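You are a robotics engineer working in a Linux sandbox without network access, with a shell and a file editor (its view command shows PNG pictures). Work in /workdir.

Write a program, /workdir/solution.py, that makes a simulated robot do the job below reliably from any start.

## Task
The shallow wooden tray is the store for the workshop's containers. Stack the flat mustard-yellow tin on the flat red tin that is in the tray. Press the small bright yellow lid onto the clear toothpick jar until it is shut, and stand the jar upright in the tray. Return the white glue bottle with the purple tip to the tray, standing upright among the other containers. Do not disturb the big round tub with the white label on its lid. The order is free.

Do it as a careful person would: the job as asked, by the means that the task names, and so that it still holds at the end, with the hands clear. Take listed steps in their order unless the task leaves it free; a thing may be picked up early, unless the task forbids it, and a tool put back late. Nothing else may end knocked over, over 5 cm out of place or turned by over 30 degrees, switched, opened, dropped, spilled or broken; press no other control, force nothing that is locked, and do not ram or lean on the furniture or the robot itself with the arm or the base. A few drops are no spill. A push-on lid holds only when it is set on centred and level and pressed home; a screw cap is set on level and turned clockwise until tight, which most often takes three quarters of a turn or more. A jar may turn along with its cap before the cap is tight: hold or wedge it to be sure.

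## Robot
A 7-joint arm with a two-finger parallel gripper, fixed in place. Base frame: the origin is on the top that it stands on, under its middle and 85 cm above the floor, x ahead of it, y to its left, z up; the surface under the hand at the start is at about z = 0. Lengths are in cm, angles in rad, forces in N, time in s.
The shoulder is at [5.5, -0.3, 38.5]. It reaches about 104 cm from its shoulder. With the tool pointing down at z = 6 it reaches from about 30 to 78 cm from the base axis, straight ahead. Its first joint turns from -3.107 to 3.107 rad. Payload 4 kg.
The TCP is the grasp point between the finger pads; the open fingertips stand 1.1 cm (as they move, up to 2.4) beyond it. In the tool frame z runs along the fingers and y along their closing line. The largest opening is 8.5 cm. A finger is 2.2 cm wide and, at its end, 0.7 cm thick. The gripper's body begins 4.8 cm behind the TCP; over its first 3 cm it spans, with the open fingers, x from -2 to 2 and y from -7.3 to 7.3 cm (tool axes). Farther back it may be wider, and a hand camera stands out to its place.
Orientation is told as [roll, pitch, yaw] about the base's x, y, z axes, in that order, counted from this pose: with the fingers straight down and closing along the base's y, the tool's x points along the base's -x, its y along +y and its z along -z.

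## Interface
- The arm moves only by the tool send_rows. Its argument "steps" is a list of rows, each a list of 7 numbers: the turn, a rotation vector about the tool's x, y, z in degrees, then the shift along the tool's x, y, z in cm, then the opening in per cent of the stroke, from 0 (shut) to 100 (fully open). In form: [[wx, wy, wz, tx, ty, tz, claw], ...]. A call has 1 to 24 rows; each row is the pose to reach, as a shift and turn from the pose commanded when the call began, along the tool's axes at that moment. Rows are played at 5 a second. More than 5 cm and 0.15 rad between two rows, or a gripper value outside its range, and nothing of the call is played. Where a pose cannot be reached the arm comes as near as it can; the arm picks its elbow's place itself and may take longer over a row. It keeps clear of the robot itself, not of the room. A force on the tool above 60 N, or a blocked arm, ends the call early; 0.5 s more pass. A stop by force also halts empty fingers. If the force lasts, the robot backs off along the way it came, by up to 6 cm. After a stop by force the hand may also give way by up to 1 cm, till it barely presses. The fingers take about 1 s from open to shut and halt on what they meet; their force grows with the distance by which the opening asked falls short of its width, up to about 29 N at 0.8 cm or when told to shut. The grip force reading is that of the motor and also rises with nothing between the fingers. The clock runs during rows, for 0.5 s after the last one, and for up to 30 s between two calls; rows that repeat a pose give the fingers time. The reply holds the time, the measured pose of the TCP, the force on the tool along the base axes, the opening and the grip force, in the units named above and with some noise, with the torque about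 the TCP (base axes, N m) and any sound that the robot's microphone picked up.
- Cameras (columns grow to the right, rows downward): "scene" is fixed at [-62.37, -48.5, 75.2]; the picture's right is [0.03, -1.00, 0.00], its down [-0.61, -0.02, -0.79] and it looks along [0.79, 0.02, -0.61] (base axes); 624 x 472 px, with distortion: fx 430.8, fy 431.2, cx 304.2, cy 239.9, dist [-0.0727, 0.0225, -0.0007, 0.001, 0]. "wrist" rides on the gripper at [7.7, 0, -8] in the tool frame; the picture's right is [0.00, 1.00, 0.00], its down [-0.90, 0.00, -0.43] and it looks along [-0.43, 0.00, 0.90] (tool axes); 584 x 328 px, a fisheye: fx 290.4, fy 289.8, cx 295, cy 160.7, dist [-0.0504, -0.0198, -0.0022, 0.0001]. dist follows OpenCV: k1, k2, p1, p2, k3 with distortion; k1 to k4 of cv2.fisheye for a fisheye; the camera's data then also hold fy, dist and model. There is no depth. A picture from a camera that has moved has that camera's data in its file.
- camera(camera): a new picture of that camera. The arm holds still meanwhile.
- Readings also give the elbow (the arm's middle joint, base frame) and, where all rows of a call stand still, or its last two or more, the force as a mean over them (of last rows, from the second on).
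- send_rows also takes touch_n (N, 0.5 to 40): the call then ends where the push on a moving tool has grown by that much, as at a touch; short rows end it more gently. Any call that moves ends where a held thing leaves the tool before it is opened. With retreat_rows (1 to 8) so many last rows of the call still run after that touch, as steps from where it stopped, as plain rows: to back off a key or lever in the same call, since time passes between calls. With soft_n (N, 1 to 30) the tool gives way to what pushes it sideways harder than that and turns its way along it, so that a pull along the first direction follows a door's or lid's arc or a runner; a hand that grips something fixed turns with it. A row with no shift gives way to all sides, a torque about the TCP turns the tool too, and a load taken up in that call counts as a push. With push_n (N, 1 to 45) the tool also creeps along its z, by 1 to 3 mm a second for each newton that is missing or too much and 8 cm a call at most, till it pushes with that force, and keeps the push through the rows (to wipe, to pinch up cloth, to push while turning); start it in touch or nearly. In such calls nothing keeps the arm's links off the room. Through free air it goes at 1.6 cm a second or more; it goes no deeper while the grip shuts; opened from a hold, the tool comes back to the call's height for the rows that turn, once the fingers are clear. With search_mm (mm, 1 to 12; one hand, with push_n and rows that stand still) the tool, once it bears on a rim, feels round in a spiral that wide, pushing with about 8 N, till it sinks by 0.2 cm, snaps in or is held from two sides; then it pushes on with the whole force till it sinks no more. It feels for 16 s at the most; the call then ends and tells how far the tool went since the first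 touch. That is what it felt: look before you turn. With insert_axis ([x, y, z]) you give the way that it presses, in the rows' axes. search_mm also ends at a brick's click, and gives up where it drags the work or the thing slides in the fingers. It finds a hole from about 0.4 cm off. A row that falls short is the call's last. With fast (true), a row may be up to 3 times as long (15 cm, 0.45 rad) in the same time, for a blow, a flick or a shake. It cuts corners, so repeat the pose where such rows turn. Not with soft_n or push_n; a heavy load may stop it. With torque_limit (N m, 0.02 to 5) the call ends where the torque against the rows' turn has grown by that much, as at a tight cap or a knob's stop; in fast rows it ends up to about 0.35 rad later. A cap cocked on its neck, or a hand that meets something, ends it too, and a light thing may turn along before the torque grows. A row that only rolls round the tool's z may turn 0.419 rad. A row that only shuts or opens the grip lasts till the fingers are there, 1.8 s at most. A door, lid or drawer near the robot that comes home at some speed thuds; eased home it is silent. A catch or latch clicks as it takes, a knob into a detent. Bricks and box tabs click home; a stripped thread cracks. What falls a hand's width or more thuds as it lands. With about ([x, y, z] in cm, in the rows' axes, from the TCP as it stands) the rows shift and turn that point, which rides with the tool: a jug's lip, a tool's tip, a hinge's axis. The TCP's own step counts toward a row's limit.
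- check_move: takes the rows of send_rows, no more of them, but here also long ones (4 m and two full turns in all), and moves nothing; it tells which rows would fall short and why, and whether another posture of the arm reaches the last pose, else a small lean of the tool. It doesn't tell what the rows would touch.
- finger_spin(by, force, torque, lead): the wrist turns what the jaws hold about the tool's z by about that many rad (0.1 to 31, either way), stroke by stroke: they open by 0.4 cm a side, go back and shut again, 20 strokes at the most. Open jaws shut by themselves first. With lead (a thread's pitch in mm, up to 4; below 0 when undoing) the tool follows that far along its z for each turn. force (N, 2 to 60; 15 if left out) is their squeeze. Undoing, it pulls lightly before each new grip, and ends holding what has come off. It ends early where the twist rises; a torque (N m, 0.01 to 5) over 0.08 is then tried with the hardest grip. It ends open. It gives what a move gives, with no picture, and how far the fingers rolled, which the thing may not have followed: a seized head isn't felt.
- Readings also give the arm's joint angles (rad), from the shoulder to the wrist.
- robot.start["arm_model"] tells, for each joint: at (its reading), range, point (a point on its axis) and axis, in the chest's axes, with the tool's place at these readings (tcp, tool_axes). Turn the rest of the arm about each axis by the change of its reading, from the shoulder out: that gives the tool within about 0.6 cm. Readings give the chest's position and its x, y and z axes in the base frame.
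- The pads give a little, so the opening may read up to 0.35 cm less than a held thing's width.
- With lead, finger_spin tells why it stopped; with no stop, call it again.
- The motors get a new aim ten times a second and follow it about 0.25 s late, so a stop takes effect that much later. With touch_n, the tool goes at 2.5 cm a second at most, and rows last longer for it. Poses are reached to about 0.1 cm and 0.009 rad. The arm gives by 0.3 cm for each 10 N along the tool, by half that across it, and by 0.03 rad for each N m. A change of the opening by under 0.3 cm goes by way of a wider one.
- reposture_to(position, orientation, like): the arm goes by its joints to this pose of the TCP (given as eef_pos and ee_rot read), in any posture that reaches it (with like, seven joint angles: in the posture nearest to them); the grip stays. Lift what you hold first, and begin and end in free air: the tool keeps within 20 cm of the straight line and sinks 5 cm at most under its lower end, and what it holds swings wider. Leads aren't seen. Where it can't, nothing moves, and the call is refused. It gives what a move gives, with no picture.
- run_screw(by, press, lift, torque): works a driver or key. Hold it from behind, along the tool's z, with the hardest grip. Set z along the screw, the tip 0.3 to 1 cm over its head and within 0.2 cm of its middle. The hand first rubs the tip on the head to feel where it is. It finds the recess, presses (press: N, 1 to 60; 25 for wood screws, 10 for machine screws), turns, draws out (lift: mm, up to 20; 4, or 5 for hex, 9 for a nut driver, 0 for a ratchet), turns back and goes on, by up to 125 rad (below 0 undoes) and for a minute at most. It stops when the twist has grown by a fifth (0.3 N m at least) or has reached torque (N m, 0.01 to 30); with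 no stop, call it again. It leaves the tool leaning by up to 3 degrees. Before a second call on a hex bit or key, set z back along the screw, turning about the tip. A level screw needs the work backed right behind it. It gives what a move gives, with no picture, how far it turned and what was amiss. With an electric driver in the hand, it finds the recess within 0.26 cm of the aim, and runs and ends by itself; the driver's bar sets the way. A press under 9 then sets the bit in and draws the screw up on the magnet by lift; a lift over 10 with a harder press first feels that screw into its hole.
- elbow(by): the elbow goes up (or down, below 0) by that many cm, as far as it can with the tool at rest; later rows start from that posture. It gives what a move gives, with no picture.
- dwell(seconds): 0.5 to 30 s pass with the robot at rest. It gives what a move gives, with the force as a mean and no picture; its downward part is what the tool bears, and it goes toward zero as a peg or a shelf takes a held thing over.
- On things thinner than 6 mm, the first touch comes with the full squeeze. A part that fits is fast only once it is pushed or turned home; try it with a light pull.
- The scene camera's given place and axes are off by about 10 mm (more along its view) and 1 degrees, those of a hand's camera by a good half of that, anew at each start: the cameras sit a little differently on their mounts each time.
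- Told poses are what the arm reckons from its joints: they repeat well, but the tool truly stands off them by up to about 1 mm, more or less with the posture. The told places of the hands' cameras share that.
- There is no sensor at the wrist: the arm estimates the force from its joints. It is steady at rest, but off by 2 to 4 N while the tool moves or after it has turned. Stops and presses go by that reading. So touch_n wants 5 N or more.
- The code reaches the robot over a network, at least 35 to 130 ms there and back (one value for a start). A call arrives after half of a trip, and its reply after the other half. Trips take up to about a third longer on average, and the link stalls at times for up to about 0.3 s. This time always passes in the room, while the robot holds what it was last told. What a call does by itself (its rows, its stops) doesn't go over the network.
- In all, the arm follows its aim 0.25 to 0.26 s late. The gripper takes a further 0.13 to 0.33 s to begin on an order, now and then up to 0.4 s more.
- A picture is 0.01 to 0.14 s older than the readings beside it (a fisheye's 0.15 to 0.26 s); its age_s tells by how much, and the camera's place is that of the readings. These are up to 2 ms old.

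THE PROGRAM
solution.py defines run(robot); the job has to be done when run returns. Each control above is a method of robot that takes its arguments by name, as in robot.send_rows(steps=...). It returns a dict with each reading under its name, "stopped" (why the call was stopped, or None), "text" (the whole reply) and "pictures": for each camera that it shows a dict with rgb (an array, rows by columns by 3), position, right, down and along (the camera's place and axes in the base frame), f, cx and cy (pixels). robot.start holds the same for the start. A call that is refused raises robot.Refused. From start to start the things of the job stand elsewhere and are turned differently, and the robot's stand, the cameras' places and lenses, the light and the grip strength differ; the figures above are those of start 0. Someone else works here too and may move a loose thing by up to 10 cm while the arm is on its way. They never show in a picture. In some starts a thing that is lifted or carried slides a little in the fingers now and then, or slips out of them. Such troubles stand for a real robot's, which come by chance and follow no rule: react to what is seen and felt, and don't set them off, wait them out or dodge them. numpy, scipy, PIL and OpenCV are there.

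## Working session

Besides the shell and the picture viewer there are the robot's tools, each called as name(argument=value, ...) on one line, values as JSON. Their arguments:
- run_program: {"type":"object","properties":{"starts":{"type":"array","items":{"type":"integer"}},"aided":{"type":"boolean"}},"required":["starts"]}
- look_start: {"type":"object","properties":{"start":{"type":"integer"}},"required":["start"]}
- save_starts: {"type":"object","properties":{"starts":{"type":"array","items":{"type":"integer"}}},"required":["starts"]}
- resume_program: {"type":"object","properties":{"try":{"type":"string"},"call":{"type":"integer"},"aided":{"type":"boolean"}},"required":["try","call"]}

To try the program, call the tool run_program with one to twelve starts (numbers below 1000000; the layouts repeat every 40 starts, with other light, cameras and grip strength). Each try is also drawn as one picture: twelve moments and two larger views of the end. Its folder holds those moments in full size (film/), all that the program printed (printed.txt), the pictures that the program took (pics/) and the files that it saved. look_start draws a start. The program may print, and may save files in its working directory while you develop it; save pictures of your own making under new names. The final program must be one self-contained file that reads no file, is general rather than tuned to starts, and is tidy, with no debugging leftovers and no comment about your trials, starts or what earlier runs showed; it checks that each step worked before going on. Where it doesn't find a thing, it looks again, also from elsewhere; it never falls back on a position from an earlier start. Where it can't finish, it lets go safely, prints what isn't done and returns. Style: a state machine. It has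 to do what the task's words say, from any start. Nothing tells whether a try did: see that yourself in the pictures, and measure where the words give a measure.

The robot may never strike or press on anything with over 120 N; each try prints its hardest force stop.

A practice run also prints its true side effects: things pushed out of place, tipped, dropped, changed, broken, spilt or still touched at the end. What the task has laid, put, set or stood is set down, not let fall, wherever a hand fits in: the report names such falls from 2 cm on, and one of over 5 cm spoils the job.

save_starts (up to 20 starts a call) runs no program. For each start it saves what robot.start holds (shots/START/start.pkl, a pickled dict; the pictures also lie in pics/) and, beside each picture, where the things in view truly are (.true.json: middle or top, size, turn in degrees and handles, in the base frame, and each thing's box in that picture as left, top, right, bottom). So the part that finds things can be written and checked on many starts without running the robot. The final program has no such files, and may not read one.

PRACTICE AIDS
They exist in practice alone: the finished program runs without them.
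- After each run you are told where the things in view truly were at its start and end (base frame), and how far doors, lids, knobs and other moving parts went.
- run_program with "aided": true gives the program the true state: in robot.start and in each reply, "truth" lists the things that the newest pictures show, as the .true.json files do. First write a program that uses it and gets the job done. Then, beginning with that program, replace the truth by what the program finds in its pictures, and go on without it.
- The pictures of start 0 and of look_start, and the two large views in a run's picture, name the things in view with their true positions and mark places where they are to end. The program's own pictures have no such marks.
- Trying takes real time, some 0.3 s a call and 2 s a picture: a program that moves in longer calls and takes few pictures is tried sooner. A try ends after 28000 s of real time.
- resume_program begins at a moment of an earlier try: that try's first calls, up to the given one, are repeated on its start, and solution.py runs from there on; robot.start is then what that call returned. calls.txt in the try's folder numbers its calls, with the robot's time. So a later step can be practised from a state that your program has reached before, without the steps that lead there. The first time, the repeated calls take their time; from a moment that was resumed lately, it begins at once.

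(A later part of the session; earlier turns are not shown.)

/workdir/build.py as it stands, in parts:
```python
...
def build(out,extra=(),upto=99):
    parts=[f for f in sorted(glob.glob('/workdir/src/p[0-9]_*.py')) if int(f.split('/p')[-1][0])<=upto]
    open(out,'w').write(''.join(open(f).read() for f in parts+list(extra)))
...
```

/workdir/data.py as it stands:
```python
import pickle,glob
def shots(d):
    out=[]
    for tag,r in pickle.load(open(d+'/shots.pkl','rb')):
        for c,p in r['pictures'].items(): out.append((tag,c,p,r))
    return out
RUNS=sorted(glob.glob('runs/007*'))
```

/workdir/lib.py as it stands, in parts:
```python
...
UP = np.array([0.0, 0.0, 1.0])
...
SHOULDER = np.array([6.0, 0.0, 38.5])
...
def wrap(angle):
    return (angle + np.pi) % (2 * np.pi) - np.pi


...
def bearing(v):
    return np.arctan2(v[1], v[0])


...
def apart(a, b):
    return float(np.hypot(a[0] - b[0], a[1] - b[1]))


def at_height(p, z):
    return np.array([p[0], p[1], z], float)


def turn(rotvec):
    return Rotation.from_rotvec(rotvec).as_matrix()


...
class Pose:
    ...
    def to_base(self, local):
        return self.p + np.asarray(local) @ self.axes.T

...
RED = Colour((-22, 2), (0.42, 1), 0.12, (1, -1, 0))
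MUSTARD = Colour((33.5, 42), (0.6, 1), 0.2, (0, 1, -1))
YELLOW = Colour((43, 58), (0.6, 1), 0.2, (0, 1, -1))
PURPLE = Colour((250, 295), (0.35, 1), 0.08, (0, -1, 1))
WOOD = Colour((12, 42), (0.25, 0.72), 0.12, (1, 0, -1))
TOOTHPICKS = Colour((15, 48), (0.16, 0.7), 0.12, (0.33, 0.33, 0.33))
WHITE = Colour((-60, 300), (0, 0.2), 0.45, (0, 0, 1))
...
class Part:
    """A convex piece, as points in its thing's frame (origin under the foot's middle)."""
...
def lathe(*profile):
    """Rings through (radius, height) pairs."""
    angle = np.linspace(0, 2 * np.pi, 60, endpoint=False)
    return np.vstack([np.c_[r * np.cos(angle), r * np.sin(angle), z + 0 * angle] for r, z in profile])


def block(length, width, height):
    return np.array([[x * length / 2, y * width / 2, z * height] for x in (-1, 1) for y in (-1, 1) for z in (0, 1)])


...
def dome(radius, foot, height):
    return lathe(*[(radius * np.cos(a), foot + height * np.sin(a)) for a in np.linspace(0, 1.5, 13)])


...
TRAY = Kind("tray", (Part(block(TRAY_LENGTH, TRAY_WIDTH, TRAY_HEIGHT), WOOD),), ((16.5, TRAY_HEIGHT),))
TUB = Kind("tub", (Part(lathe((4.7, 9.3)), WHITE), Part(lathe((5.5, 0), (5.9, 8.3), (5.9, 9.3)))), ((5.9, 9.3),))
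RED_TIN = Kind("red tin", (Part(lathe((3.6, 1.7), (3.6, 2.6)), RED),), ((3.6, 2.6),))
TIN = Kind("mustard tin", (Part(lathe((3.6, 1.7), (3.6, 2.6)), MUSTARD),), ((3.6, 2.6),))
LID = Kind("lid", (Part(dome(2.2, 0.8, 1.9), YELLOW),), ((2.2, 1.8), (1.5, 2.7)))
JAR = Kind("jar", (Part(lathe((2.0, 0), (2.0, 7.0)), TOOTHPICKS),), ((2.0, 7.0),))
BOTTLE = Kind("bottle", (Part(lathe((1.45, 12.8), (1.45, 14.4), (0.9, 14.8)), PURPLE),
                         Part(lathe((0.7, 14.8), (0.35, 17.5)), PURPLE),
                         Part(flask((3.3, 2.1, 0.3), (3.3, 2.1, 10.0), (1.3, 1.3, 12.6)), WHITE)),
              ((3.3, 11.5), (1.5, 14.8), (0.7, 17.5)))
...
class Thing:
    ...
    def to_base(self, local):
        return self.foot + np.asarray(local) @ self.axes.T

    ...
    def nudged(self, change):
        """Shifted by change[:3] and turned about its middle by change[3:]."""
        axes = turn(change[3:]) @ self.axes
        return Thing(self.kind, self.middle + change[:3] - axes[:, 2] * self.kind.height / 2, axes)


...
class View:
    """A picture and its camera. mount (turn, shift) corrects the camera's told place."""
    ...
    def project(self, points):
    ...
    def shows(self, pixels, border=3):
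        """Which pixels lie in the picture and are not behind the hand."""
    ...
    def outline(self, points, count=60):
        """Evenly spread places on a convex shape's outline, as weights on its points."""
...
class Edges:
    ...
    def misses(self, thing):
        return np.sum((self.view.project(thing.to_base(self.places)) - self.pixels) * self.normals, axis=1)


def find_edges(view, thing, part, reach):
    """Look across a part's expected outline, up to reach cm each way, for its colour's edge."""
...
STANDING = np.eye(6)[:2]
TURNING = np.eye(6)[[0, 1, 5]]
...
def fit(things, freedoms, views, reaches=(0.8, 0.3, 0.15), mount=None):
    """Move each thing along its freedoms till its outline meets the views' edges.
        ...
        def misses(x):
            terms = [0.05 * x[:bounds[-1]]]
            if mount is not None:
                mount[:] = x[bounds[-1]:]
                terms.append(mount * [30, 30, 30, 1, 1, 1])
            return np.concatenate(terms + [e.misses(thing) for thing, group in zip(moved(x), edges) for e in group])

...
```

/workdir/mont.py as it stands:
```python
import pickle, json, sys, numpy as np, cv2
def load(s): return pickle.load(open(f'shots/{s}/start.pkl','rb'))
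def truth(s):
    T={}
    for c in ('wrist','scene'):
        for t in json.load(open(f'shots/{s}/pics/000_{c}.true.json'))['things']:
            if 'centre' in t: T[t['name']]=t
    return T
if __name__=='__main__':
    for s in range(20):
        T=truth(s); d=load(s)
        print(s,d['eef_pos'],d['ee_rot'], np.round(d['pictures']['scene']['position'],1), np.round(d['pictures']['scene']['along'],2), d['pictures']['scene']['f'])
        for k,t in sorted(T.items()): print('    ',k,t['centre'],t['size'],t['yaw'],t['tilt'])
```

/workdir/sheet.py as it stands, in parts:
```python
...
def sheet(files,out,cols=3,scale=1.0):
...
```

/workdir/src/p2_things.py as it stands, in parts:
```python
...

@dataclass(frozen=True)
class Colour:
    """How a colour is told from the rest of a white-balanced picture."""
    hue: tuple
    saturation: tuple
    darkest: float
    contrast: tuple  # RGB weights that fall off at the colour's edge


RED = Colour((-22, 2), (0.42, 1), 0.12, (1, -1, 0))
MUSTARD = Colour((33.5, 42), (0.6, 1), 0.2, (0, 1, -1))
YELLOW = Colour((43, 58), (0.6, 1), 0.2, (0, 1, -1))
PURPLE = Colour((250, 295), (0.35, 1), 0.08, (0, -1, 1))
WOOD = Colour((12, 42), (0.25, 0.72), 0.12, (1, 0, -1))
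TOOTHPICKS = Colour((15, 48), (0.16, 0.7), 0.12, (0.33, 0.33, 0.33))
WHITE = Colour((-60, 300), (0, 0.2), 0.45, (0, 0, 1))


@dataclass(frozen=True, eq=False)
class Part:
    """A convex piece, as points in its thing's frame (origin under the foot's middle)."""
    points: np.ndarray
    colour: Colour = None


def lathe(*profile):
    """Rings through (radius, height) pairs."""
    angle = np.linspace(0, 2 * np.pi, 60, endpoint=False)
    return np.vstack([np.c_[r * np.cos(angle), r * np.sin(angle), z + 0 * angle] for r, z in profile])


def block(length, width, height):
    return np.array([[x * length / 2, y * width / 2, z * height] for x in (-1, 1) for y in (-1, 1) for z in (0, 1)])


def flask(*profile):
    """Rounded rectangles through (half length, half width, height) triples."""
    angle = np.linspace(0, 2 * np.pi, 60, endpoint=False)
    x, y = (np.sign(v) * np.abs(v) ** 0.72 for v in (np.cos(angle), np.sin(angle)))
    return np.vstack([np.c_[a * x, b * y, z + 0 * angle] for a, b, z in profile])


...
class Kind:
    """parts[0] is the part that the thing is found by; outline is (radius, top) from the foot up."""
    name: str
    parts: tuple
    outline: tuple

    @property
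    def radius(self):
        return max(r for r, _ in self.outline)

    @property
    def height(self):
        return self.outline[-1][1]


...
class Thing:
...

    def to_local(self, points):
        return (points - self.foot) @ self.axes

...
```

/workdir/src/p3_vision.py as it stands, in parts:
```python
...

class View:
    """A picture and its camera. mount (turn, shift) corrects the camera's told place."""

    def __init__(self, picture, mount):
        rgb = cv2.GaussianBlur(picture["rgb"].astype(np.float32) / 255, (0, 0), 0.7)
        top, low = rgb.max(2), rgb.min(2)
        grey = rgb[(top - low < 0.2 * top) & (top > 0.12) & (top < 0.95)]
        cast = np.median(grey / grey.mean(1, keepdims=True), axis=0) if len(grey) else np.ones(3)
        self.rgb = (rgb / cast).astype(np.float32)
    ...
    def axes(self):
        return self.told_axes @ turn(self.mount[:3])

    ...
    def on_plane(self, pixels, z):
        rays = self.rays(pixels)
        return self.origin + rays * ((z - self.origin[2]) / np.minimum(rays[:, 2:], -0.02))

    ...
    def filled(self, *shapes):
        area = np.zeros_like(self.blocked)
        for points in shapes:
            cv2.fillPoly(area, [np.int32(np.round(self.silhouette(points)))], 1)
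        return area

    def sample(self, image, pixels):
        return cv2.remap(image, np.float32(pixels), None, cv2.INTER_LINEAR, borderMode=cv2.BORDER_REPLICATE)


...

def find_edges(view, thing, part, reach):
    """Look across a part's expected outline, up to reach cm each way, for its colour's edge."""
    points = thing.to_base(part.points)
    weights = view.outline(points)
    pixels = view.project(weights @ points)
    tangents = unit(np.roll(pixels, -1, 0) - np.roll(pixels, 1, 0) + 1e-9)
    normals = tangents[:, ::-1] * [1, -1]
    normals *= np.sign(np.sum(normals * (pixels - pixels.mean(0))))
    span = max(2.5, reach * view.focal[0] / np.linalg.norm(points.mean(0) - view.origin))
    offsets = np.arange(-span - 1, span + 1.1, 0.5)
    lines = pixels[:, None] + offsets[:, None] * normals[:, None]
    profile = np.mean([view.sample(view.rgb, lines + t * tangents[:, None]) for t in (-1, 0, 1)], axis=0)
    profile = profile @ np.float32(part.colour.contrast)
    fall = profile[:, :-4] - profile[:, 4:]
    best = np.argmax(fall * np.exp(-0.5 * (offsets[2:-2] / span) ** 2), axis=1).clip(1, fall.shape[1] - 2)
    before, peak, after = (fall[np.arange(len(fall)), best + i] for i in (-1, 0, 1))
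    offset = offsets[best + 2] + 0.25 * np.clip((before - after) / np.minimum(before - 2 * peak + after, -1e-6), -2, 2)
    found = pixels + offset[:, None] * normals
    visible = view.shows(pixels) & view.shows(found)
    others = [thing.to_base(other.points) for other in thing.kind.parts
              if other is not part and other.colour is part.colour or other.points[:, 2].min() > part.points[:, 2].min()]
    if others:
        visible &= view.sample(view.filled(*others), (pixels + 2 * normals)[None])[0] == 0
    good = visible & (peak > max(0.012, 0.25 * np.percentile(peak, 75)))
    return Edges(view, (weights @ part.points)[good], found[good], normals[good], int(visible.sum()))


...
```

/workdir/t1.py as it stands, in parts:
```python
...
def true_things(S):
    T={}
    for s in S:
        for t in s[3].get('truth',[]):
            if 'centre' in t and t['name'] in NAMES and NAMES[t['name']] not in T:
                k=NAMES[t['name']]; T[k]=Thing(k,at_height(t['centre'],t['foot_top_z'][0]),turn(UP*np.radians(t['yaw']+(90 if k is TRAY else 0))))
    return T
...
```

```bash
cd /workdir && cat > t2.py <<'E'
from t1 import *
import lib
from scipy.sparse import lil_matrix
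# model parameters
P0=dict(tray_l=27.,tray_w=19.,tin_rt=3.5,tin_rl=3.6,tin_zl=1.7,tin_ch=0.1,jar_rb=2.0,jar_rt=2.0,lid_r=2.2,lid_f=0.8,lid_h=1.9,lid_c=0.0,tub_r=4.4,cap_r=1.45,cap_z0=12.8,cap_z1=14.4,cap_r2=0.9,cap_z2=14.8,noz_r0=.7,noz_r1=.35,bias=0.)
def models(P):
    tin=lambda c:(Part(lathe((P['tin_rl'],P['tin_zl']),(P['tin_rl'],2.6-P['tin_ch']),(P['tin_rt'],2.6)),c),)
    return {TRAY:(Part(block(P['tray_l'],P['tray_w'],4),WOOD),),RED_TIN:tin(RED),TIN:tin(MUSTARD),JAR:(Part(lathe((P['jar_rb'],0),(P['jar_rt'],7)),TOOTHPICKS),),
      LID:(Part(np.vstack([lathe((P['lid_r'],P['lid_f'])),dome(P['lid_r'],P['lid_f']+P['lid_c'],P['lid_h']-P['lid_c'])]),YELLOW),),TUB:(Part(lathe((P['tub_r'],9.3)),WHITE),),
      BOTTLE:(Part(lathe((P['cap_r'],P['cap_z0']),(P['cap_r'],P['cap_z1']),(P['cap_r2'],P['cap_z2'])),PURPLE),Part(lathe((P['noz_r0'],14.8),(P['noz_r1'],17.5)),PURPLE))}
D=[]
USE={'survey':[TRAY,RED_TIN,TIN,TUB,LID,BOTTLE],'red':[RED_TIN,TUB,LID,TIN],'wax':[TIN,JAR],'jar':[JAR,TIN],'jarheld':[JAR],'lid':[LID,BOTTLE],'glue':[BOTTLE,LID,TUB]}
for run in RUNS:
    S=shots(run); T=true_things(S); mount=np.zeros(6); V=[]
    for i,(tag,c,p,r) in enumerate(S):
        if c=='wrist' and tag in USE and not(tag=='jarheld' and i==len(S)-1):
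            v=View(p,mount); v.blocked[205:,:215]=1; v.blocked[205:,375:]=1; V.append((tag,v))
    fit([T[k] for k in (TRAY,RED_TIN,TIN)],[TURNING,STANDING,STANDING],[v for t,v in V if t in('survey','red','wax')],(1.2,0.6,0.3),mount)
    D.append((T,mount,V))
P=dict(P0); keys=list(P); KS=[TRAY,RED_TIN,TIN,TUB,LID,BOTTLE,JAR]; NR=7+2*len(KS)
X=np.zeros((len(D),NR)); X[:,:6]=[d[1] for d in D]
def place(T,k,x): i=KS.index(k); return T[k].nudged(np.r_[x[7+2*i:9+2*i],x[6],0,0,0])
for it,reach in enumerate((0.4,0.3,0.2,0.15,0.15)):
    M=models(P); E=[]
    for (T,mount,V),x in zip(D,X):
        mount[:]=x[:6]; e=[]
        for tag,v in V:
            for k in USE[tag]:
                if k not in T: continue
                t=replace(place(T,k,x),kind=replace(k,parts=M[k]))
                for j,part in enumerate(M[k]):
                    if not v.shows(v.project(t.to_base(part.points.mean(0))),20)[0]: continue
                    ed=find_edges(v,t,part,reach)
                    if len(ed.pixels)<15: continue
                    W=v.outline(t.to_base(part.points)); idx=np.argmin(np.linalg.norm((W@part.points)[None]-ed.places[:,None],axis=2),1)
                    e.append((k,j,ed,W[idx],tag))
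        E.append(e)
    def res(z,split=False):
        Q=dict(zip(keys,z[:len(keys)])); M=models(Q); out=[(z[:len(keys)]-list(P0.values()))*2]
        for (T,mount,V),x,e in zip(D,z[len(keys):].reshape(-1,NR),E):
            mount[:]=x[:6]; PL={k:place(T,k,x) for k in KS if k in T}
            out.append(np.r_[x[6]*5,x[7:]*8])
            for k,j,ed,W,tag in e:
                ed.places=W@M[k][j].points; out.append(ed.misses(PL[k])+Q['bias'])
        return np.concatenate(out)
    z=np.r_[list(P.values()),X.ravel()]
    n=len(res(z)); Sp=lil_matrix((n,len(z))); Sp[:,:len(keys)]=1; a=len(keys)
    for i,e in enumerate(E):
        m=NR-6+sum(len(q[2].pixels) for q in e); Sp[a:a+m,len(keys)+i*NR:len(keys)+(i+1)*NR]=1; a+=m
    from scipy.optimize._numdiff import approx_derivative,group_columns
    g=group_columns(Sp.tocsr())
    for _ in range(5):
        r=res(z); J=approx_derivative(res,z,method='2-point',abs_step=1e-5,sparsity=(Sp.tocsr(),g)).toarray(); w=1/(1+(r/(0.4+reach))**2)
        z=z-np.linalg.solve(J.T@(w[:,None]*J)+1e-6*np.eye(len(z)),J.T@(w*r))
    res(z); P=dict(zip(keys,z[:len(keys)])); X=z[len(keys):].reshape(-1,NR)
print({k:round(v,3) for k,v in P.items()})
for x in X: print(np.degrees(x[:3]),x[3:6],x[6:7],x[7:])
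R={}
for (T,mount,V),x,e in zip(D,X,E):
    for k,j,ed,W,tag in e: R.setdefault((k.name,j,tag),[]).append(ed.misses(place(T,k,x))+P['bias'])
for k,v in sorted(R.items()): v=np.concatenate(v); print(k,len(v),np.percentile(v,[10,50,90]))
import pickle; pickle.dump(X,open('v/X.pkl','wb'))
E
time python t2.py
```

```text
{'tray_l': np.float64(27.266), 'tray_w': np.float64(19.255), 'tin_rt': np.float64(3.534), 'tin_rl': np.float64(3.397), 'tin_zl': np.float64(1.742), 'tin_ch': np.float64(0.1), 'jar_rb': np.float64(1.981), 'jar_rt': np.float64(2.009), 'lid_r': np.float64(2.176), 'lid_f': np.float64(1.088), 'lid_h': np.float64(2.391), 'lid_c': np.float64(0.33), 'tub_r': np.float64(4.26), 'cap_r': np.float64(1.453), 'cap_z0': np.float64(13.422), 'cap_z1': np.float64(14.894), 'cap_r2': np.float64(0.9), 'cap_z2': np.float64(14.8), 'noz_r0': np.float64(1.005), 'noz_r1': np.float64(0.35), 'bias': np.float64(-0.248)}
[-0.7  -0.05 -0.03] [0.37 0.27 0.03] [0.02] [ 0.07  0.07  0.15  0.01  0.08 -0.02  0.14  0.05  0.12 -0.04  0.08  0.05  0.05  0.04]
[-0.58  0.2   0.68] [-0.03  0.25 -0.91] [0.69] [0.2  0.19 0.11 0.15 0.13 0.14 0.21 0.1  0.16 0.18 0.21 0.34 0.14 0.18]
[ 0.33  0.06 -0.23] [ 0.16 -0.32 -0.12] [0.09] [ 0.1  -0.03  0.05 -0.07  0.06 -0.09  0.07 -0.11  0.04 -0.08  0.09 -0.1   0.07 -0.05]
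[-0.04 -0.29  0.82] [-0.24 -0.32  0.7 ] [-0.11] [-0.    0.17 -0.03  0.18 -0.03  0.14  0.    0.13 -0.05  0.16  0.17  0.08 -0.06  0.21]
[-0.55  0.61  0.33] [-0.05 -0.06  2.01] [-0.42] [ 0.01 -0.07 -0.01 -0.12  0.01 -0.1  -0.02 -0.12  0.04 -0.15  0.03 -0.22  0.02 -0.09]
[-0.2   0.18  0.02] [ 0.1  -0.03  0.73] [0.29] [-0.11 -0.04 -0.11 -0.09 -0.16 -0.05 -0.05 -0.09 -0.12 -0.04 -0.22  0.08 -0.17  0.  ]
[0.3  0.37 0.15] [-0.13  0.43  0.03] [-0.24] [ 0.07  0.01  0.08  0.05  0.07  0.04  0.13  0.01  0.07  0.03  0.23 -0.15  0.02  0.09]
[-0.08 -0.05 -0.68] [ 0.36  0.08 -0.65] [0.05] [-0.01  0.01  0.01 -0.06  0.03 -0.04  0.05 -0.09 -0.03 -0.03 -0.   -0.08  0.05  0.  ]
('bottle', 0, 'glue') 946 [-0.8   0.02  0.96]
('bottle', 0, 'survey') 394 [-0.76  0.06  1.23]
('bottle', 1, 'glue') 16 [-0.52 -0.12  0.28]
('bottle', 1, 'survey') 90 [-0.64  0.08  1.27]
('jar', 0, 'jar') 1920 [-0.79 -0.01  0.94]
('jar', 0, 'jarheld') 840 [-0.81 -0.09  0.95]
('jar', 0, 'wax') 533 [-0.86  0.21  1.76]
('lid', 0, 'glue') 240 [-0.5   0.1   0.61]
('lid', 0, 'lid') 1320 [-0.5  -0.04  0.52]
('lid', 0, 'red') 436 [-0.64  0.05  1.05]
('lid', 0, 'survey') 960 [-0.46  0.12  0.73]
('mustard tin', 0, 'jar') 1031 [-1.14 -0.11  1.  ]
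('mustard tin', 0, 'red') 501 [-0.87 -0.36  0.31]
('mustard tin', 0, 'survey') 1440 [-0.67 -0.09  0.76]
('mustard tin', 0, 'wax') 1440 [-1.12 -0.11  0.77]
('red tin', 0, 'red') 1440 [-0.69  0.17  0.92]
('red tin', 0, 'survey') 1440 [-0.39  0.1   0.67]
('tray', 0, 'survey') 1353 [-0.66 -0.01  0.84]
('tub', 0, 'glue') 113 [-0.88 -0.28  0.31]
('tub', 0, 'red') 465 [-0.39  0.38  1.05]
('tub', 0, 'survey') 1440 [-2.24 -0.1   0.52]
real	0m28.271s
user	0m30.397s
sys	0m0.994s
```

```bash
cd /workdir && python - <<'E'
import re
s=open('t2.py').read()
s=s.replace("NR=7+2*len(KS)","NR=7+2*len(KS)+5")
s=s.replace("D=[]\n","D=[]\ndef lens(V,x):\n    for _,v in V:\n        if not hasattr(v,'f0'): v.f0,v.c0,v.d0=v.focal.copy(),v.centre.copy(),v.dist.copy()\n        v.focal=v.f0*(1+0.01*np.array([x[-5],x[-5]+x[-4]])); v.centre=v.c0+3*x[-3:-1]; v.dist=v.d0+[0.01*x[-1],0,0,0]\n")
s=s.replace("mount[:]=x[:6];","mount[:]=x[:6]; lens(V,x);")
s=s.replace("x[7:]*8]","x[7:-5]*8,x[-5:]]")
s=s.replace("x[6:7],x[7:])","x[6:7],x[-5:])").replace("round(v,3)","round(float(v),3)")
s+='''
for (T,mount,V),x,e in list(zip(D,X,E))[:4]:
    o=[]
    for tag,v in V:
        q=[(ed.misses(place(T,k,x))+P['bias'],ed.normals) for k,j,ed,W,_ in e if ed.view is v]
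        if not q: continue
        r=np.concatenate([a for a,b in q]); N=np.vstack([b for a,b in q]); ok=abs(r)<2.5
        s=np.linalg.lstsq(np.c_[N,np.ones(len(N))][ok],r[ok],rcond=None)[0]; o.append(f'{tag}{s}{np.std(r[ok]-np.c_[N,np.ones(len(N))][ok]@s):.2f}')
    print(*o)
'''
open('t2.py','w').write(s)
E
time python t2.py; python - <<'E'
from data import *
S=shots(RUNS[0]); print([(s[2]['age_s']) for s in S]); print({k:v for k,v in S[2][2].items() if k!='rgb'})
E
```

```text
{'tray_l': 27.261, 'tray_w': 19.29, 'tin_rt': 3.562, 'tin_rl': 3.431, 'tin_zl': 1.718, 'tin_ch': 0.1, 'jar_rb': 2.006, 'jar_rt': 2.033, 'lid_r': 2.218, 'lid_f': 1.04, 'lid_h': 2.439, 'lid_c': 0.258, 'tub_r': 4.283, 'cap_r': 1.481, 'cap_z0': 13.281, 'cap_z1': 14.81, 'cap_r2': 0.9, 'cap_z2': 14.8, 'noz_r0': 1.026, 'noz_r1': 0.351, 'bias': -0.539}
[-0.68  0.07 -0.03] [ 0.36  0.25 -0.08] [-0.] [ 0.51 -0.03  0.18 -0.05 -0.12]
[-0.73  0.41  0.7 ] [-0.04  0.36 -1.36] [0.98] [ 0.68  0.01  0.32  0.25 -0.06]
[ 0.01 -0.1  -0.23] [ 0.16 -0.32 -0.27] [0.08] [ 0.7   0.17 -0.24  0.56 -0.26]
[0.3  0.19 0.74] [-0.27 -0.29  0.42] [-0.04] [ 0.82  0.23  0.7  -0.54 -0.3 ]
[-0.56  0.44  0.31] [-0.06 -0.09  1.92] [-0.46] [ 0.49  0.07 -0.29  0.03 -0.08]
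[-0.15  0.53  0.02] [ 0.09 -0.04  0.53] [0.29] [ 0.77  0.1   0.55 -0.06 -0.32]
[ 0.15 -0.17  0.13] [-0.13  0.39 -0.06] [-0.31] [ 0.44  0.25 -0.9   0.26  0.19]
[-0.01  0.26 -0.64] [ 0.35  0.07 -0.86] [0.05] [ 0.94 -0.07  0.49 -0.11 -0.53]
('bottle', 0, 'glue') 946 [-0.79  0.02  0.95]
('bottle', 0, 'survey') 348 [-0.68  0.01  0.82]
('bottle', 1, 'glue') 16 [-0.25 -0.05  0.21]
('bottle', 1, 'survey') 101 [-0.54 -0.02  0.95]
('jar', 0, 'jar') 1920 [-0.83 -0.02  0.87]
('jar', 0, 'jarheld') 840 [-0.78 -0.05  0.9 ]
('jar', 0, 'wax') 533 [-0.79  0.17  1.47]
('lid', 0, 'glue') 240 [-0.56  0.1   0.46]
('lid', 0, 'lid') 1320 [-0.48 -0.02  0.47]
('lid', 0, 'red') 468 [-0.62  0.07  0.89]
('lid', 0, 'survey') 960 [-0.51  0.08  0.48]
('mustard tin', 0, 'jar') 1037 [-0.92 -0.05  0.94]
('mustard tin', 0, 'red') 500 [-0.87 -0.27  0.44]
('mustard tin', 0, 'survey') 1440 [-0.67 -0.04  0.7 ]
('mustard tin', 0, 'wax') 1440 [-1.13 -0.14  0.71]
('red tin', 0, 'red') 1440 [-0.57  0.19  0.93]
('red tin', 0, 'survey') 1440 [-0.41  0.06  0.53]
('tray', 0, 'survey') 1355 [-0.65 -0.03  0.94]
('tub', 0, 'glue') 113 [-1.14 -0.37  0.32]
('tub', 0, 'red') 465 [-0.16  0.34  0.99]
('tub', 0, 'survey') 1440 [-3.03 -0.16  0.44]
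survey[-0.26  0.03 -0.1 ]0.34 survey[ 1.12  0.75 -0.08]0.81 survey[ 0.13 -0.47 -0.17]0.64 red[-1.56  0.05 -0.21]0.38 red[ 0.08 -0.28  0.3 ]0.35 red[ 0.14 -0.05 -0.06]0.34 wax[ 0.51  0.03 -0.18]0.69 wax[-0.49  2.09 -0.43]0.33 wax[ 0.3   0.12 -0.13]0.59 jar[-0.18 -0.64  0.14]0.35 jar[-0.27 -0.28 -0.33]0.51 jar[-0.01 -0.28 -0.17]0.35 jar[ 0.17 -0.12  0.14]0.28 glue[-0.21  0.35 -0.  ]0.49 glue[-0.15 -0.1  -0.2 ]0.39 lid[ 0.43 -0.3   0.09]0.15 lid[ 0.84  1.38 -0.68]0.24 lid[-0.42 -0.15 -0.15]0.23 jarheld[0.57 0.78 0.06]0.32 jarheld[ 0.02  0.14 -0.12]0.48
survey[-0.18  0.12  0.01]0.35 survey[0.33 0.41 0.03]0.50 survey[ 0.08 -0.13  0.04]0.38 red[-0.62 -1.13  0.07]0.35 red[0.2  0.26 0.38]0.40 red[-0.39  0.24 -0.06]0.39 wax[ 0.43 -0.44 -0.08]0.47 wax[-0.16 -1.25  0.18]0.47 wax[-0.29  0.61 -0.09]0.38 jar[-0.27 -0.61  0.19]0.40 jar[ 0.11 -0.07  0.02]0.50 jar[0.2  1.21 0.02]0.33 jar[1.12 0.8  0.07]0.42 glue[ 1.07 -0.14  0.17]0.21 glue[-0.16  0.06 -0.09]0.20 lid[0.08 0.01 0.05]0.22 lid[ 0.13  0.45 -0.54]0.19 lid[ 0.29 -0.1  -0.  ]0.20 jarheld[ 0.25 -0.17 -0.03]0.27 jarheld[-0.67 -0.75  0.22]0.34
survey[0.08 0.59 0.02]0.53 survey[-0.13 -0.22  0.08]0.42 survey[ 0.16 -0.14 -0.02]0.31 red[-0.14  0.16 -0.02]0.37 red[0.02 0.09 0.37]0.35 red[ 0.33 -0.01  0.19]0.43 wax[-0.04 -0.53 -0.09]0.50 wax[-0.04  0.06 -0.29]0.83 wax[ 0.08  0.3  -0.14]0.73 jar[-1.12  0.16 -0.05]0.39 jar[ 0.1  -0.01  0.09]0.46 jar[ 0.27  0.27 -0.09]0.47 jar[ 0.05  0.09 -0.16]0.40 glue[-0.21  1.53 -0.02]0.15 glue[-0.08 -0.52  0.37]0.19 lid[0.07 0.17 0.2 ]0.19 lid[-0.43  0.06  0.17]0.16 lid[ 0.41 -0.16  0.09]0.20 jarheld[ 0.2  -0.29 -0.06]0.42 jarheld[-0.21 -0.04 -0.12]0.45
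survey[-0.07  0.16  0.  ]0.36 survey[ 0.26 -0.37  0.08]0.47 survey[-0.38 -0.49 -0.  ]0.51 red[-0.64  1.26 -0.06]0.48 red[ 0.31 -0.03  0.35]0.24 red[-0.17  0.12 -0.11]0.39 wax[ 0.25 -0.27 -0.15]0.67 wax[-0.35  0.11 -0.12]0.76 wax[ 0.04 -0.11  0.12]0.85 jar[-0.04 -0.18  0.11]0.40 jar[ 0.62 -0.6  -0.3 ]0.52 jar[ 0.22 -0.03 -0.11]0.46 jar[ 0.34  0.18 -0.25]0.36 glue[-0.11  0.88  0.13]0.25 glue[-0.02 -0.27 -0.05]0.37 lid[0.01 0.35 0.03]0.17 lid[ 0.28 -0.55  0.43]0.22 lid[-0.09 -0.06 -0.1 ]0.26 jarheld[-0.3   0.64  0.06]0.40 jarheld[-0.06 -0.62 -0.1 ]0.42
[0.104, 0.231, 0.228, 0.217, 0.116, 0.234, 0.239, 0.229, 0.209, 0.226, 0.221, 0.21, 0.22, 0.208, 0.219, 0.225, 0.216, 0.238, 0.221, 0.226, 0.214, 0.23, 0.228, 0.22, 0.225, 0.222]
{'position': array([ 27.04, -44.16,  43.56]), 'right': array([-0.722 ,  0.6919,  0.0031]), 'down': array([0.6248, 0.65  , 0.4325]), 'along': array([ 0.2972,  0.3142, -0.9016]), 'f': 290.4, 'cx': 295.0, 'cy': 160.7, 'fy': 289.8, 'dist': array([-0.0504, -0.0198, -0.0022,  0.0001]), 'model': 'fisheye', 'age_s': 0.228}
real	0m32.167s
user	0m34.287s
sys	0m1.104s
```

```bash
cd /workdir && cat > m6.py <<'E'
from t1 import *
import pickle
X=pickle.load(open('v/X.pkl','rb'))
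def planv(v,T,z,u0,u1,v0,v1,res):
    u,w=np.meshgrid(np.arange(u0,u1,res),np.arange(v1,v0,-res))
    P=T.to_base(np.stack([u,w,z+0*u],-1).reshape(-1,3)); px=v.project(P)
    im=v.sample(v.rgb,px.reshape(*u.shape,2))*v.shows(px).reshape(u.shape)[...,None]
    return np.uint8(np.clip(im[:,:,::-1]*255*1.3,0,255))
ims=[];ims2=[]
for i in (0,1,2):
    S=shots(RUNS[i]); T=true_things(S); m=X[i][:6]
    V=[View(s[2],m) for s in S if s[0] in('survey','red')]
    ims.append(np.hstack([planv(v,T[TRAY],0.4,-15,15,-11,11,0.06) for v in (V[1],V[3],V[5])]))
    B=Thing(TRAY,np.zeros(3))
    V=[View(s[2],m) for s in S if s[0] in('survey','wax')]
    ims2.append(planv(V[1],B,0,-20,30,-25,25,0.1))
im=np.vstack(ims+[np.hstack(ims2)]); cv2.imwrite('v/sheet.png',im)
E
python m6.py
```

```text
(no output)
```

View /workdir/v/sheet.png

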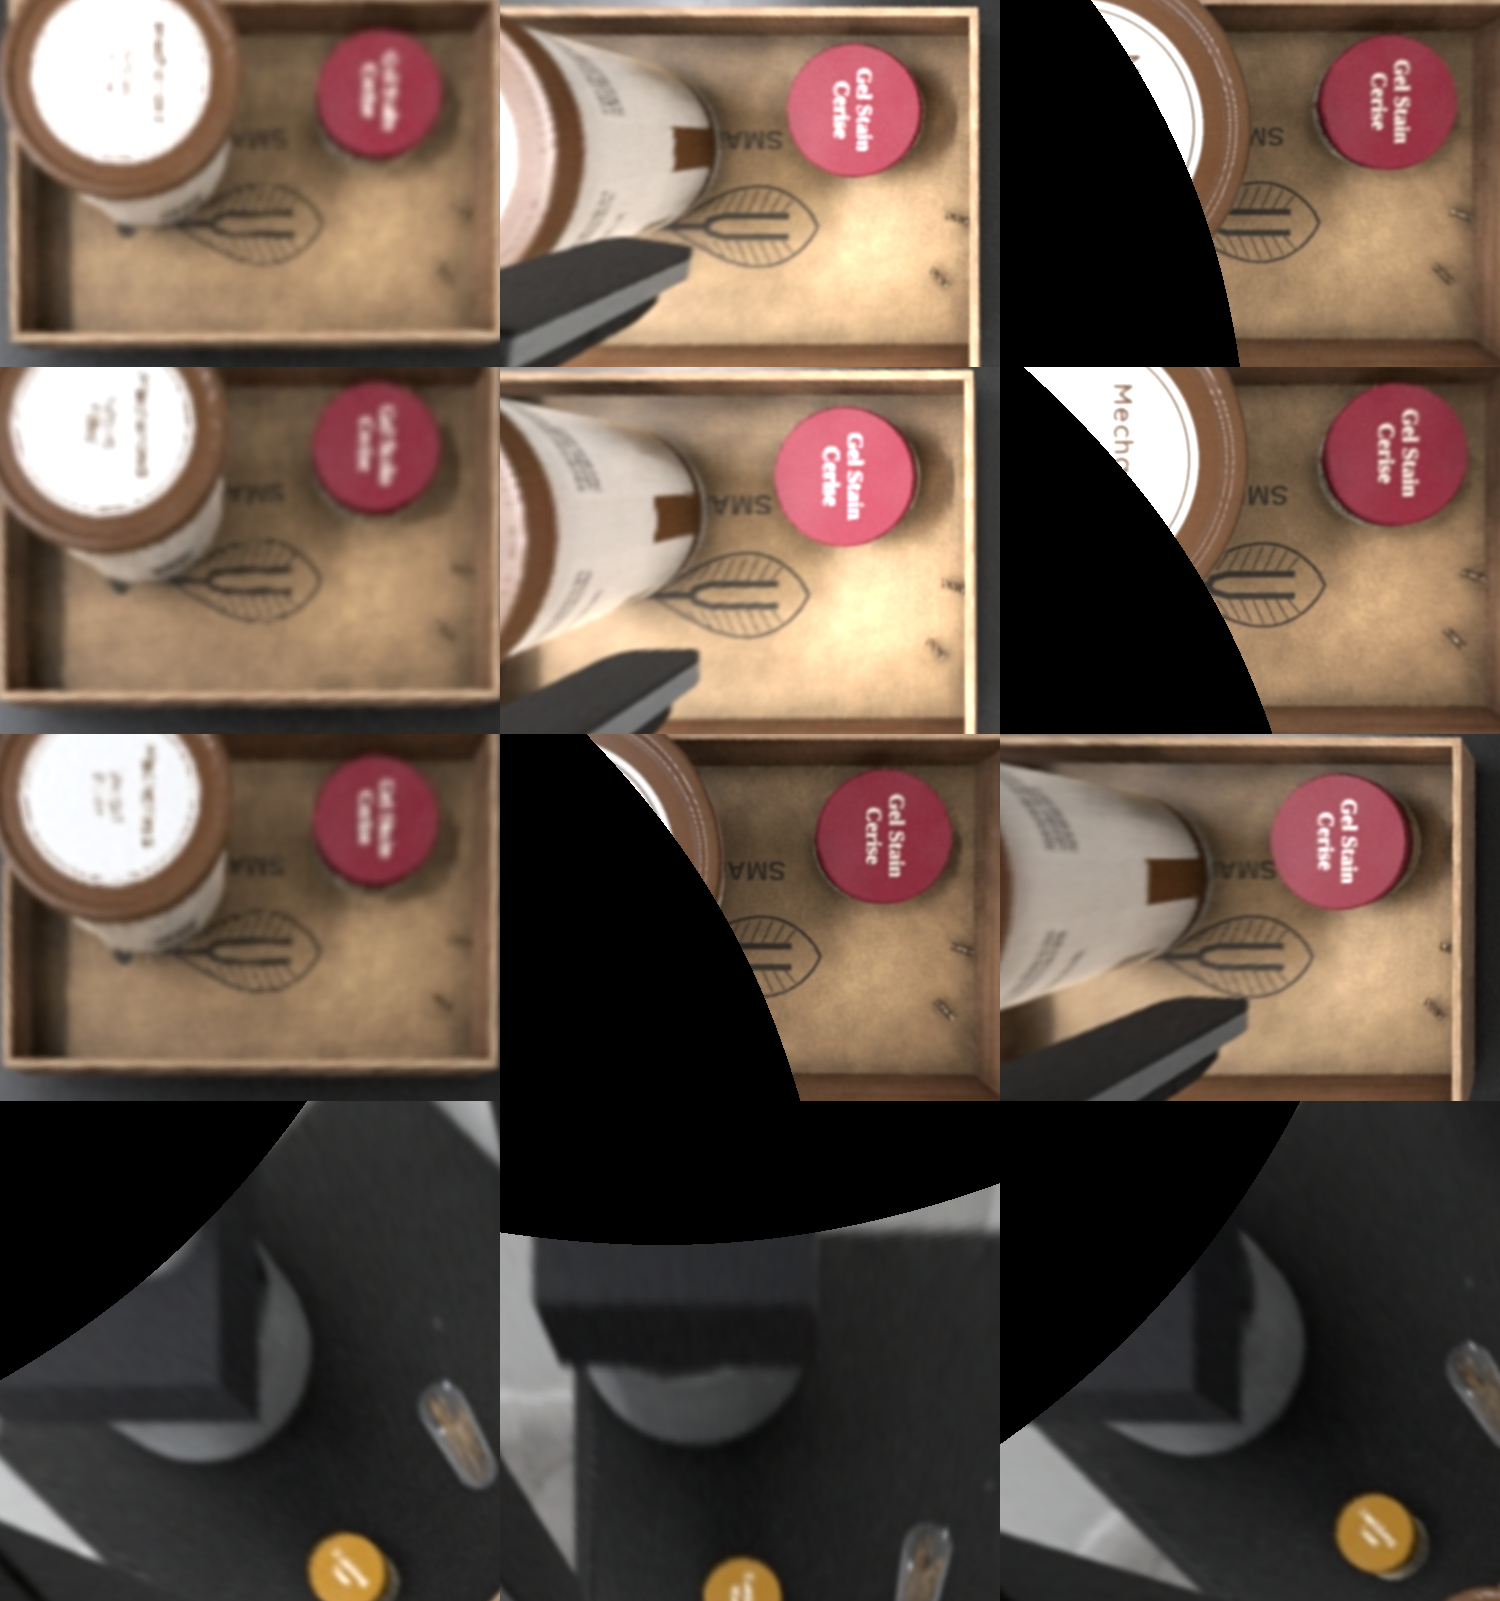

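```bash
cd /workdir && python - <<'E'
s=open('src/p2_things.py').read()
a=s.index('@dataclass(frozen=True, eq=False)\nclass Kind'); b=s.index('@dataclass(frozen=True, eq=False)\nclass Thing')
s=s[:a]+'''@dataclass(frozen=True)
class Handle:
    """Where a thing is gripped: height on its axis, width there, and how far the fingertips pass it."""
    height: float
    width: float
    bite: float


@dataclass(frozen=True, eq=False)
class Kind:
    """parts[0] is the part that it is found by; bulk lists (radius, top) from the foot up."""
    name: str
    parts: tuple
    bulk: tuple
    handle: Handle = None
    lying_handle: Handle = None

    @property
    def radius(self):
        return max(r for r, _ in self.bulk)

    @property
    def height(self):
        return self.bulk[-1][1]

    @property
    def colour(self):
        return self.parts[0].colour


TRAY_SIZE, TRAY_WALL, TRAY_FLOOR = np.array([27.0, 19.0, 4.0]), 0.8, 0.4
LID_SEAT = 6.2  # height of the shut lid's lower edge over the jar's foot


def tin_parts(colour):
    return Part(lathe((3.48, 1.75), (3.55, 2.6)), colour), Part(lathe((3.4, 0), (3.4, 1.7)))


def lid_parts(base):
    return Part(dome(2.18, base + 1.0, 1.7), YELLOW), Part(lathe((2.15, base), (2.15, base + 0.95)))


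TRAY = Kind("tray", (Part(block(*TRAY_SIZE + [0.15, 0.15, 0]), WOOD),), ((16.5, 4.0),))
TUB = Kind("tub", (Part(lathe((4.25, 9.3)), WHITE),), ((5.9, 9.3),))
RED_TIN = Kind("red tin", tin_parts(RED), ((3.6, 2.6),))
TIN = Kind("mustard tin", tin_parts(MUSTARD), ((3.6, 2.6),), Handle(2.1, 7.1, 1.6))
LID = Kind("lid", lid_parts(0), ((2.2, 1.9), (1.6, 2.7)), Handle(0.8, 4.4, 0.55))
JAR = Kind("jar", (Part(lathe((2.0, 0), (2.0, 7.0)), TOOTHPICKS),), ((2.0, 7.0),), Handle(5.0, 4.0, 1.5))
SHUT_JAR = Kind("shut jar", (*lid_parts(LID_SEAT), Part(lathe((2.0, 0), (2.0, LID_SEAT)), TOOTHPICKS)),
                ((2.2, 8.1), (1.6, 8.9)), Handle(6.8, 4.4, 1.6))
BOTTLE = Kind("bottle", (Part(lathe((1.45, 13.0), (1.45, 14.5), (0.9, 14.9)), PURPLE),
                         Part(lathe((0.75, 14.9), (0.35, 17.5)), PURPLE),
                         Part(flask((3.3, 2.1, 0.3), (3.3, 2.1, 10.0), (1.3, 1.3, 12.6)), WHITE)),
              ((3.3, 11.5), (1.5, 14.8), (0.7, 17.5)), Handle(13.7, 2.9, 1.3), Handle(7.0, 6.6, 1.5))


'''+s[b:]
s=s.replace('''    @property
    def middle(self):''','''    @property
    def upright(self):
        return self.tilt < 0.12

    @property
    def middle(self):''')
s=s.replace('''    def to_local(self, points):''','''    def shape(self, part):
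        return self.to_base(part.points)

    @property
    def mark(self):
        """Middle of the part that it is found by."""
        return self.to_base(self.kind.parts[0].points.mean(0))

    @property
    def points(self):
        return np.vstack([self.to_base(part.points[::4]) for part in self.kind.parts])

    def to_local(self, points):''')
open('src/p2_things.py','w').write(s)

s=open('src/p3_vision.py').read()
a=s.index('    others = [thing.to_base'); b=s.index('    good = visible')
s=s[:a]+'''    alike = [thing.shape(other) for other in thing.kind.parts if other is not part and other.colour is part.colour]
    covered = view.filled(*alike, *hiding(view, thing, part))
    visible &= view.sample(covered, (pixels + 2 * normals * bool(alike))[None])[0] == 0
'''+s[b:]
s=s.replace('''def find_edges(view''','''def hiding(view, thing, part):
    """Shapes of the thing's other parts that lie between this part and the camera."""
    eye, heights = thing.to_local(view.origin)[2], part.points[:, 2]
    return [thing.shape(other) for other in thing.kind.parts
            if heights.max() < min(eye, other.points[:, 2].mean()) or heights.min() > max(eye, other.points[:, 2].mean())]


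def find_edges(view''')
s=s.replace("points = thing.to_base(part.points)\n","points = thing.shape(part)\n")
s=s.replace("found = pixels + offset[:, None] * normals","found = pixels + (offset[:, None] - EDGE_BLEED) * normals")
s=s.replace("class View:","EDGE_BLEED = 0.3  # pixels by which blur makes a bright thing look larger\n\n\nclass View:")
s+='''

def patches(view, colour):
    """Centre (pixels) and area of each patch of a colour, the largest first."""
    mask = cv2.morphologyEx(np.uint8(view.mask(colour) & (view.blocked == 0)), cv2.MORPH_CLOSE, np.ones((5, 5)))
    _, _, stats, centres = cv2.connectedComponentsWithStats(np.uint8(ndimage.binary_fill_holes(mask)))
    order = [i for i in np.argsort(-stats[:, cv2.CC_STAT_AREA]) if i and stats[i, cv2.CC_STAT_AREA] >= 12]
    return [(centres[i], stats[i, cv2.CC_STAT_AREA]) for i in order[:12]]


def overlap(thing, views):
    """How well (0 to 1) the thing's main colour lies where the views would show it."""
    both = either = 0.0
    for view in views:
        if not view.shows(view.project(thing.mark))[0]:
            continue
        expected = np.zeros(view.blocked.shape, bool)
        for part in thing.kind.parts:
            if part.colour is thing.kind.colour:
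                expected |= view.filled(thing.shape(part)) > view.filled(*hiding(view, thing, part))
        near = view.filled(thing.mark + 1.3 * (thing.shape(thing.kind.parts[0]) - thing.mark)) | expected
        counted = (near > 0) & (view.blocked == 0)
        seen = view.mask(thing.kind.colour)
        both += np.sum(seen & expected & counted) / max(counted.sum(), 1)
        either += np.sum((seen | expected) & counted) / max(counted.sum(), 1)
    return both / max(either, 1e-6)


def standing_guesses(kind, view, ground):
    """Where the thing could stand upright, going by patches of its colour of about the right size."""
    for centre, area in patches(view, kind.colour):
        thing = Thing(kind, at_height(view.on_plane(centre, ground + kind.parts[0].points[:, 2].mean())[0], ground))
        if apart(thing.foot, SHOULDER) < 115 and 0.2 < area / max(view.filled(thing.shape(kind.parts[0])).sum(), 1) < 2.2:
            yield thing


def find_standing(kind, views, ground=0.0, allowed=lambda thing: True):
    """The best match for a thing that stands upright at this height, or None."""
    guesses = []
    for view in views:
        for guess in standing_guesses(kind, view, ground):
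            if allowed(guess) and all(apart(guess.foot, other.foot) > 0.4 * kind.radius for other in guesses):
                guesses.append(guess)
    oblong = kind in (TRAY, BOTTLE)
    best, best_score = None, 0.0
    for guess in guesses[:8]:
        for yaw in np.arange(6 if kind is TRAY else 3 if oblong else 1) * np.pi / (6 if kind is TRAY else 3):
            reaches = np.array([0.3, 0.15, 0.07, 0.03]) * max(kind.radius, 4)
            (thing,), (support,) = fit([replace(guess, axes=turn(yaw * UP))], [TURNING if oblong else STANDING], views, reaches)
            score = support * min(1.0, overlap(thing, views) / (0.2 if kind is JAR else 0.6))
            if score > best_score and allowed(thing):
                best, best_score = thing, score
    return best, best_score
'''
open('src/p3_vision.py','w').write(s)
E
python -c "import build; build.build('lib.py')"
cat > t3.py <<'E'
from t1 import *
from mont import load,truth
for s in range(40):
    d=load(s); T=truth(s); o=[]
    t0=time.time()
    for c in ('scene','wrist'):
        v=View(d['pictures'][c],np.zeros(6))
        t,sc=find_standing(TRAY,[v])
        o.append('-' if t is None else f"{apart(t.foot,T['parts tray']['centre']):.1f} {np.degrees(wrap(2*(bearing(t.axes[:,0])-np.radians(T['parts tray']['yaw']+90)))/2):.0f} {sc:.2f}")
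    print(s,*o,round(time.time()-t0,1),sep=' | ',end='\n' if s%2 else '      ')
for run in RUNS:
    S=shots(run); T=true_things(S); V=[View(s[2],np.zeros(6)) for s in S if s[0]=='survey']; o=[]; t0=time.time()
    for k,g in ((TRAY,0),(TUB,.4),(RED_TIN,.4),(TIN,0),(LID,0),(JAR,0),(BOTTLE,0)):
        t,sc=find_standing(k,V,g); o.append(k.name+' '+('-' if t is None else f'{apart(t.foot,T[k].foot):.1f} {sc:.2f}'))
    print(run[9:],*o,round(time.time()-t0,1),sep=' | ')
E
python t3.py
```

```text
0 | 0.6 0 0.93 | 5.3 89 0.61 | 0.4      1 | 1.7 0 0.90 | 0.7 -0 0.58 | 0.3
2 | 4.0 0 0.80 | 0.3 -0 1.00 | 0.3      3 | 2.0 -0 0.95 | 0.3 -0 0.69 | 0.3
4 | 1.1 -1 0.90 | 0.1 0 0.50 | 0.3      5 | 4.0 1 0.45 | 1.2 0 0.50 | 0.4
6 | 1.1 0 0.95 | 12.8 -1 0.11 | 0.3      7 | 1.5 0 0.55 | 0.4 0 0.97 | 0.4
8 | 1.9 -1 0.53 | 0.9 1 0.53 | 0.4      Traceback (most recent call last):
  File "/workdir/t3.py", line 9, in <module>
    o.append('-' if t is None else f"{apart(t.foot,T['parts tray']['centre']):.1f} {np.degrees(wrap(2*(bearing(t.axes[:,0])-np.radians(T['parts tray']['yaw']+90)))/2):.0f} {sc:.2f}")
                                                   ~^^^^^^^^^^^^^^
KeyError: 'parts tray'
```

```bash
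cd /workdir && python - <<'E'
s=open('t3.py').read()
s=s.replace("    t0=time.time()\n    for c in ('scene'","    t0=time.time()\n    if 'parts tray' not in T: tb=T['wood filler tub']; T['parts tray']=dict(yaw=tb['yaw'],centre=np.array(tb['centre'])+turn(np.radians(tb['yaw']+90)*UP)@[6.5,-2.5,0])\n    for c in ('scene'")
open('t3.py','w').write(s)
E
python t3.py
```

```text
0 | 0.6 0 0.93 | 5.3 89 0.61 | 0.4      1 | 1.7 0 0.90 | 0.7 -0 0.58 | 0.3
2 | 4.0 0 0.80 | 0.3 -0 1.00 | 0.3      3 | 2.0 -0 0.95 | 0.3 -0 0.69 | 0.3
4 | 1.1 -1 0.90 | 0.1 0 0.50 | 0.3      5 | 4.0 1 0.45 | 1.2 0 0.50 | 0.4
6 | 1.1 0 0.95 | 12.8 -1 0.11 | 0.3      7 | 1.5 0 0.55 | 0.4 0 0.97 | 0.3
8 | 1.9 -1 0.53 | 0.9 1 0.53 | 0.4      9 | 1.9 -0 0.58 | 11.8 -1 0.06 | 0.3
10 | 1.8 -1 0.72 | 0.2 -0 0.53 | 0.5      11 | 0.4 0 0.52 | 0.9 -0 0.95 | 0.3
12 | 1.9 2 1.00 | 1.2 -0 0.73 | 0.4      13 | 1.1 7 0.45 | 0.7 -0 0.92 | 0.3
14 | 2.1 1 0.50 | 1.0 0 0.53 | 0.4      15 | 2.1 0 0.55 | 0.5 -0 0.50 | 0.3
16 | 1.6 -0 0.97 | 19.4 2 0.07 | 0.3      17 | 0.7 -1 0.57 | 10.9 -66 0.11 | 0.3
18 | 0.9 1 1.00 | - | 0.2      19 | 2.9 -0 0.78 | 0.4 -0 0.98 | 0.3
20 | 2.4 -1 0.83 | 0.9 -0 0.85 | 0.4      21 | 0.5 -0 1.00 | 9.6 90 0.20 | 0.4
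22 | 2.0 0 0.97 | 9.7 1 0.11 | 0.3      23 | 2.5 1 1.00 | 0.5 -0 0.52 | 0.3
24 | 2.9 -0 0.92 | 0.5 0 0.80 | 0.3      25 | 3.0 1 0.52 | 0.7 0 0.82 | 0.3
26 | 1.2 0 0.90 | 1.0 0 0.53 | 0.3      27 | 2.9 0 0.54 | 1.2 1 0.55 | 0.4
28 | 2.4 1 0.73 | 1.1 -0 0.43 | 0.3      29 | 1.9 -1 0.48 | 0.3 0 0.97 | 0.4
30 | 0.8 0 1.00 | 12.2 0 0.06 | 0.3      31 | 1.8 -0 0.97 | 6.3 90 0.56 | 0.4
32 | 1.5 -0 1.00 | 0.8 1 0.53 | 0.3      33 | 1.0 -0 0.62 | 1.6 0 0.65 | 0.4
34 | 0.2 1 0.83 | 0.4 0 0.75 | 0.4      35 | 1.0 -0 0.95 | 12.0 7 0.02 | 0.3
36 | 1.5 1 0.88 | 1.0 0 0.52 | 0.3      37 | 3.9 -1 0.78 | 3.0 0 0.56 | 0.3
38 | 1.9 -0 0.97 | 0.5 -0 0.57 | 0.4      39 | 1.1 -0 0.67 | 0.6 -0 0.53 | 0.4
start13 | tray 0.8 0.38 | tub 0.6 0.41 | red tin 1.1 0.24 | mustard tin 0.7 0.33 | lid 1.0 0.59 | jar 0.8 0.41 | bottle 0.8 0.18 | 1.6
start18 | tray 0.3 0.45 | tub 0.2 0.44 | red tin 0.3 0.44 | mustard tin 0.2 0.41 | lid 0.7 0.62 | jar 0.4 0.66 | bottle 0.4 0.61 | 1.6
start20 | tray 0.1 0.35 | tub 0.5 0.49 | red tin 0.4 0.34 | mustard tin 0.8 0.38 | lid 1.0 0.62 | jar 0.4 0.44 | bottle 1.2 0.43 | 1.4
start27 | tray 0.4 0.52 | tub 0.5 0.54 | red tin 0.5 0.58 | mustard tin 0.8 0.43 | lid 0.8 0.59 | jar 0.6 0.71 | bottle 1.5 0.62 | 1.2
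start33 | tray 0.9 0.27 | tub 0.6 0.52 | red tin 0.6 0.39 | mustard tin 1.0 0.40 | lid 1.1 0.57 | jar 1.7 0.54 | bottle 1.1 0.51 | 1.2
start38 | tray 0.1 0.55 | tub 0.3 0.50 | red tin 0.3 0.68 | mustard tin 0.6 0.62 | lid 0.7 0.69 | jar 0.6 0.78 | bottle 2.0 0.60 | 1.1
start4 | tray 0.2 0.46 | tub 0.4 0.41 | red tin 0.2 0.48 | mustard tin 0.2 0.51 | lid 0.2 0.65 | jar 0.3 0.81 | bottle 0.5 0.65 | 1.2
start9 | tray 0.1 0.33 | tub 0.3 0.52 | red tin 0.2 0.46 | mustard tin 0.5 0.55 | lid 0.4 0.88 | jar 0.6 0.71 | bottle 0.6 0.80 | 1.2
```

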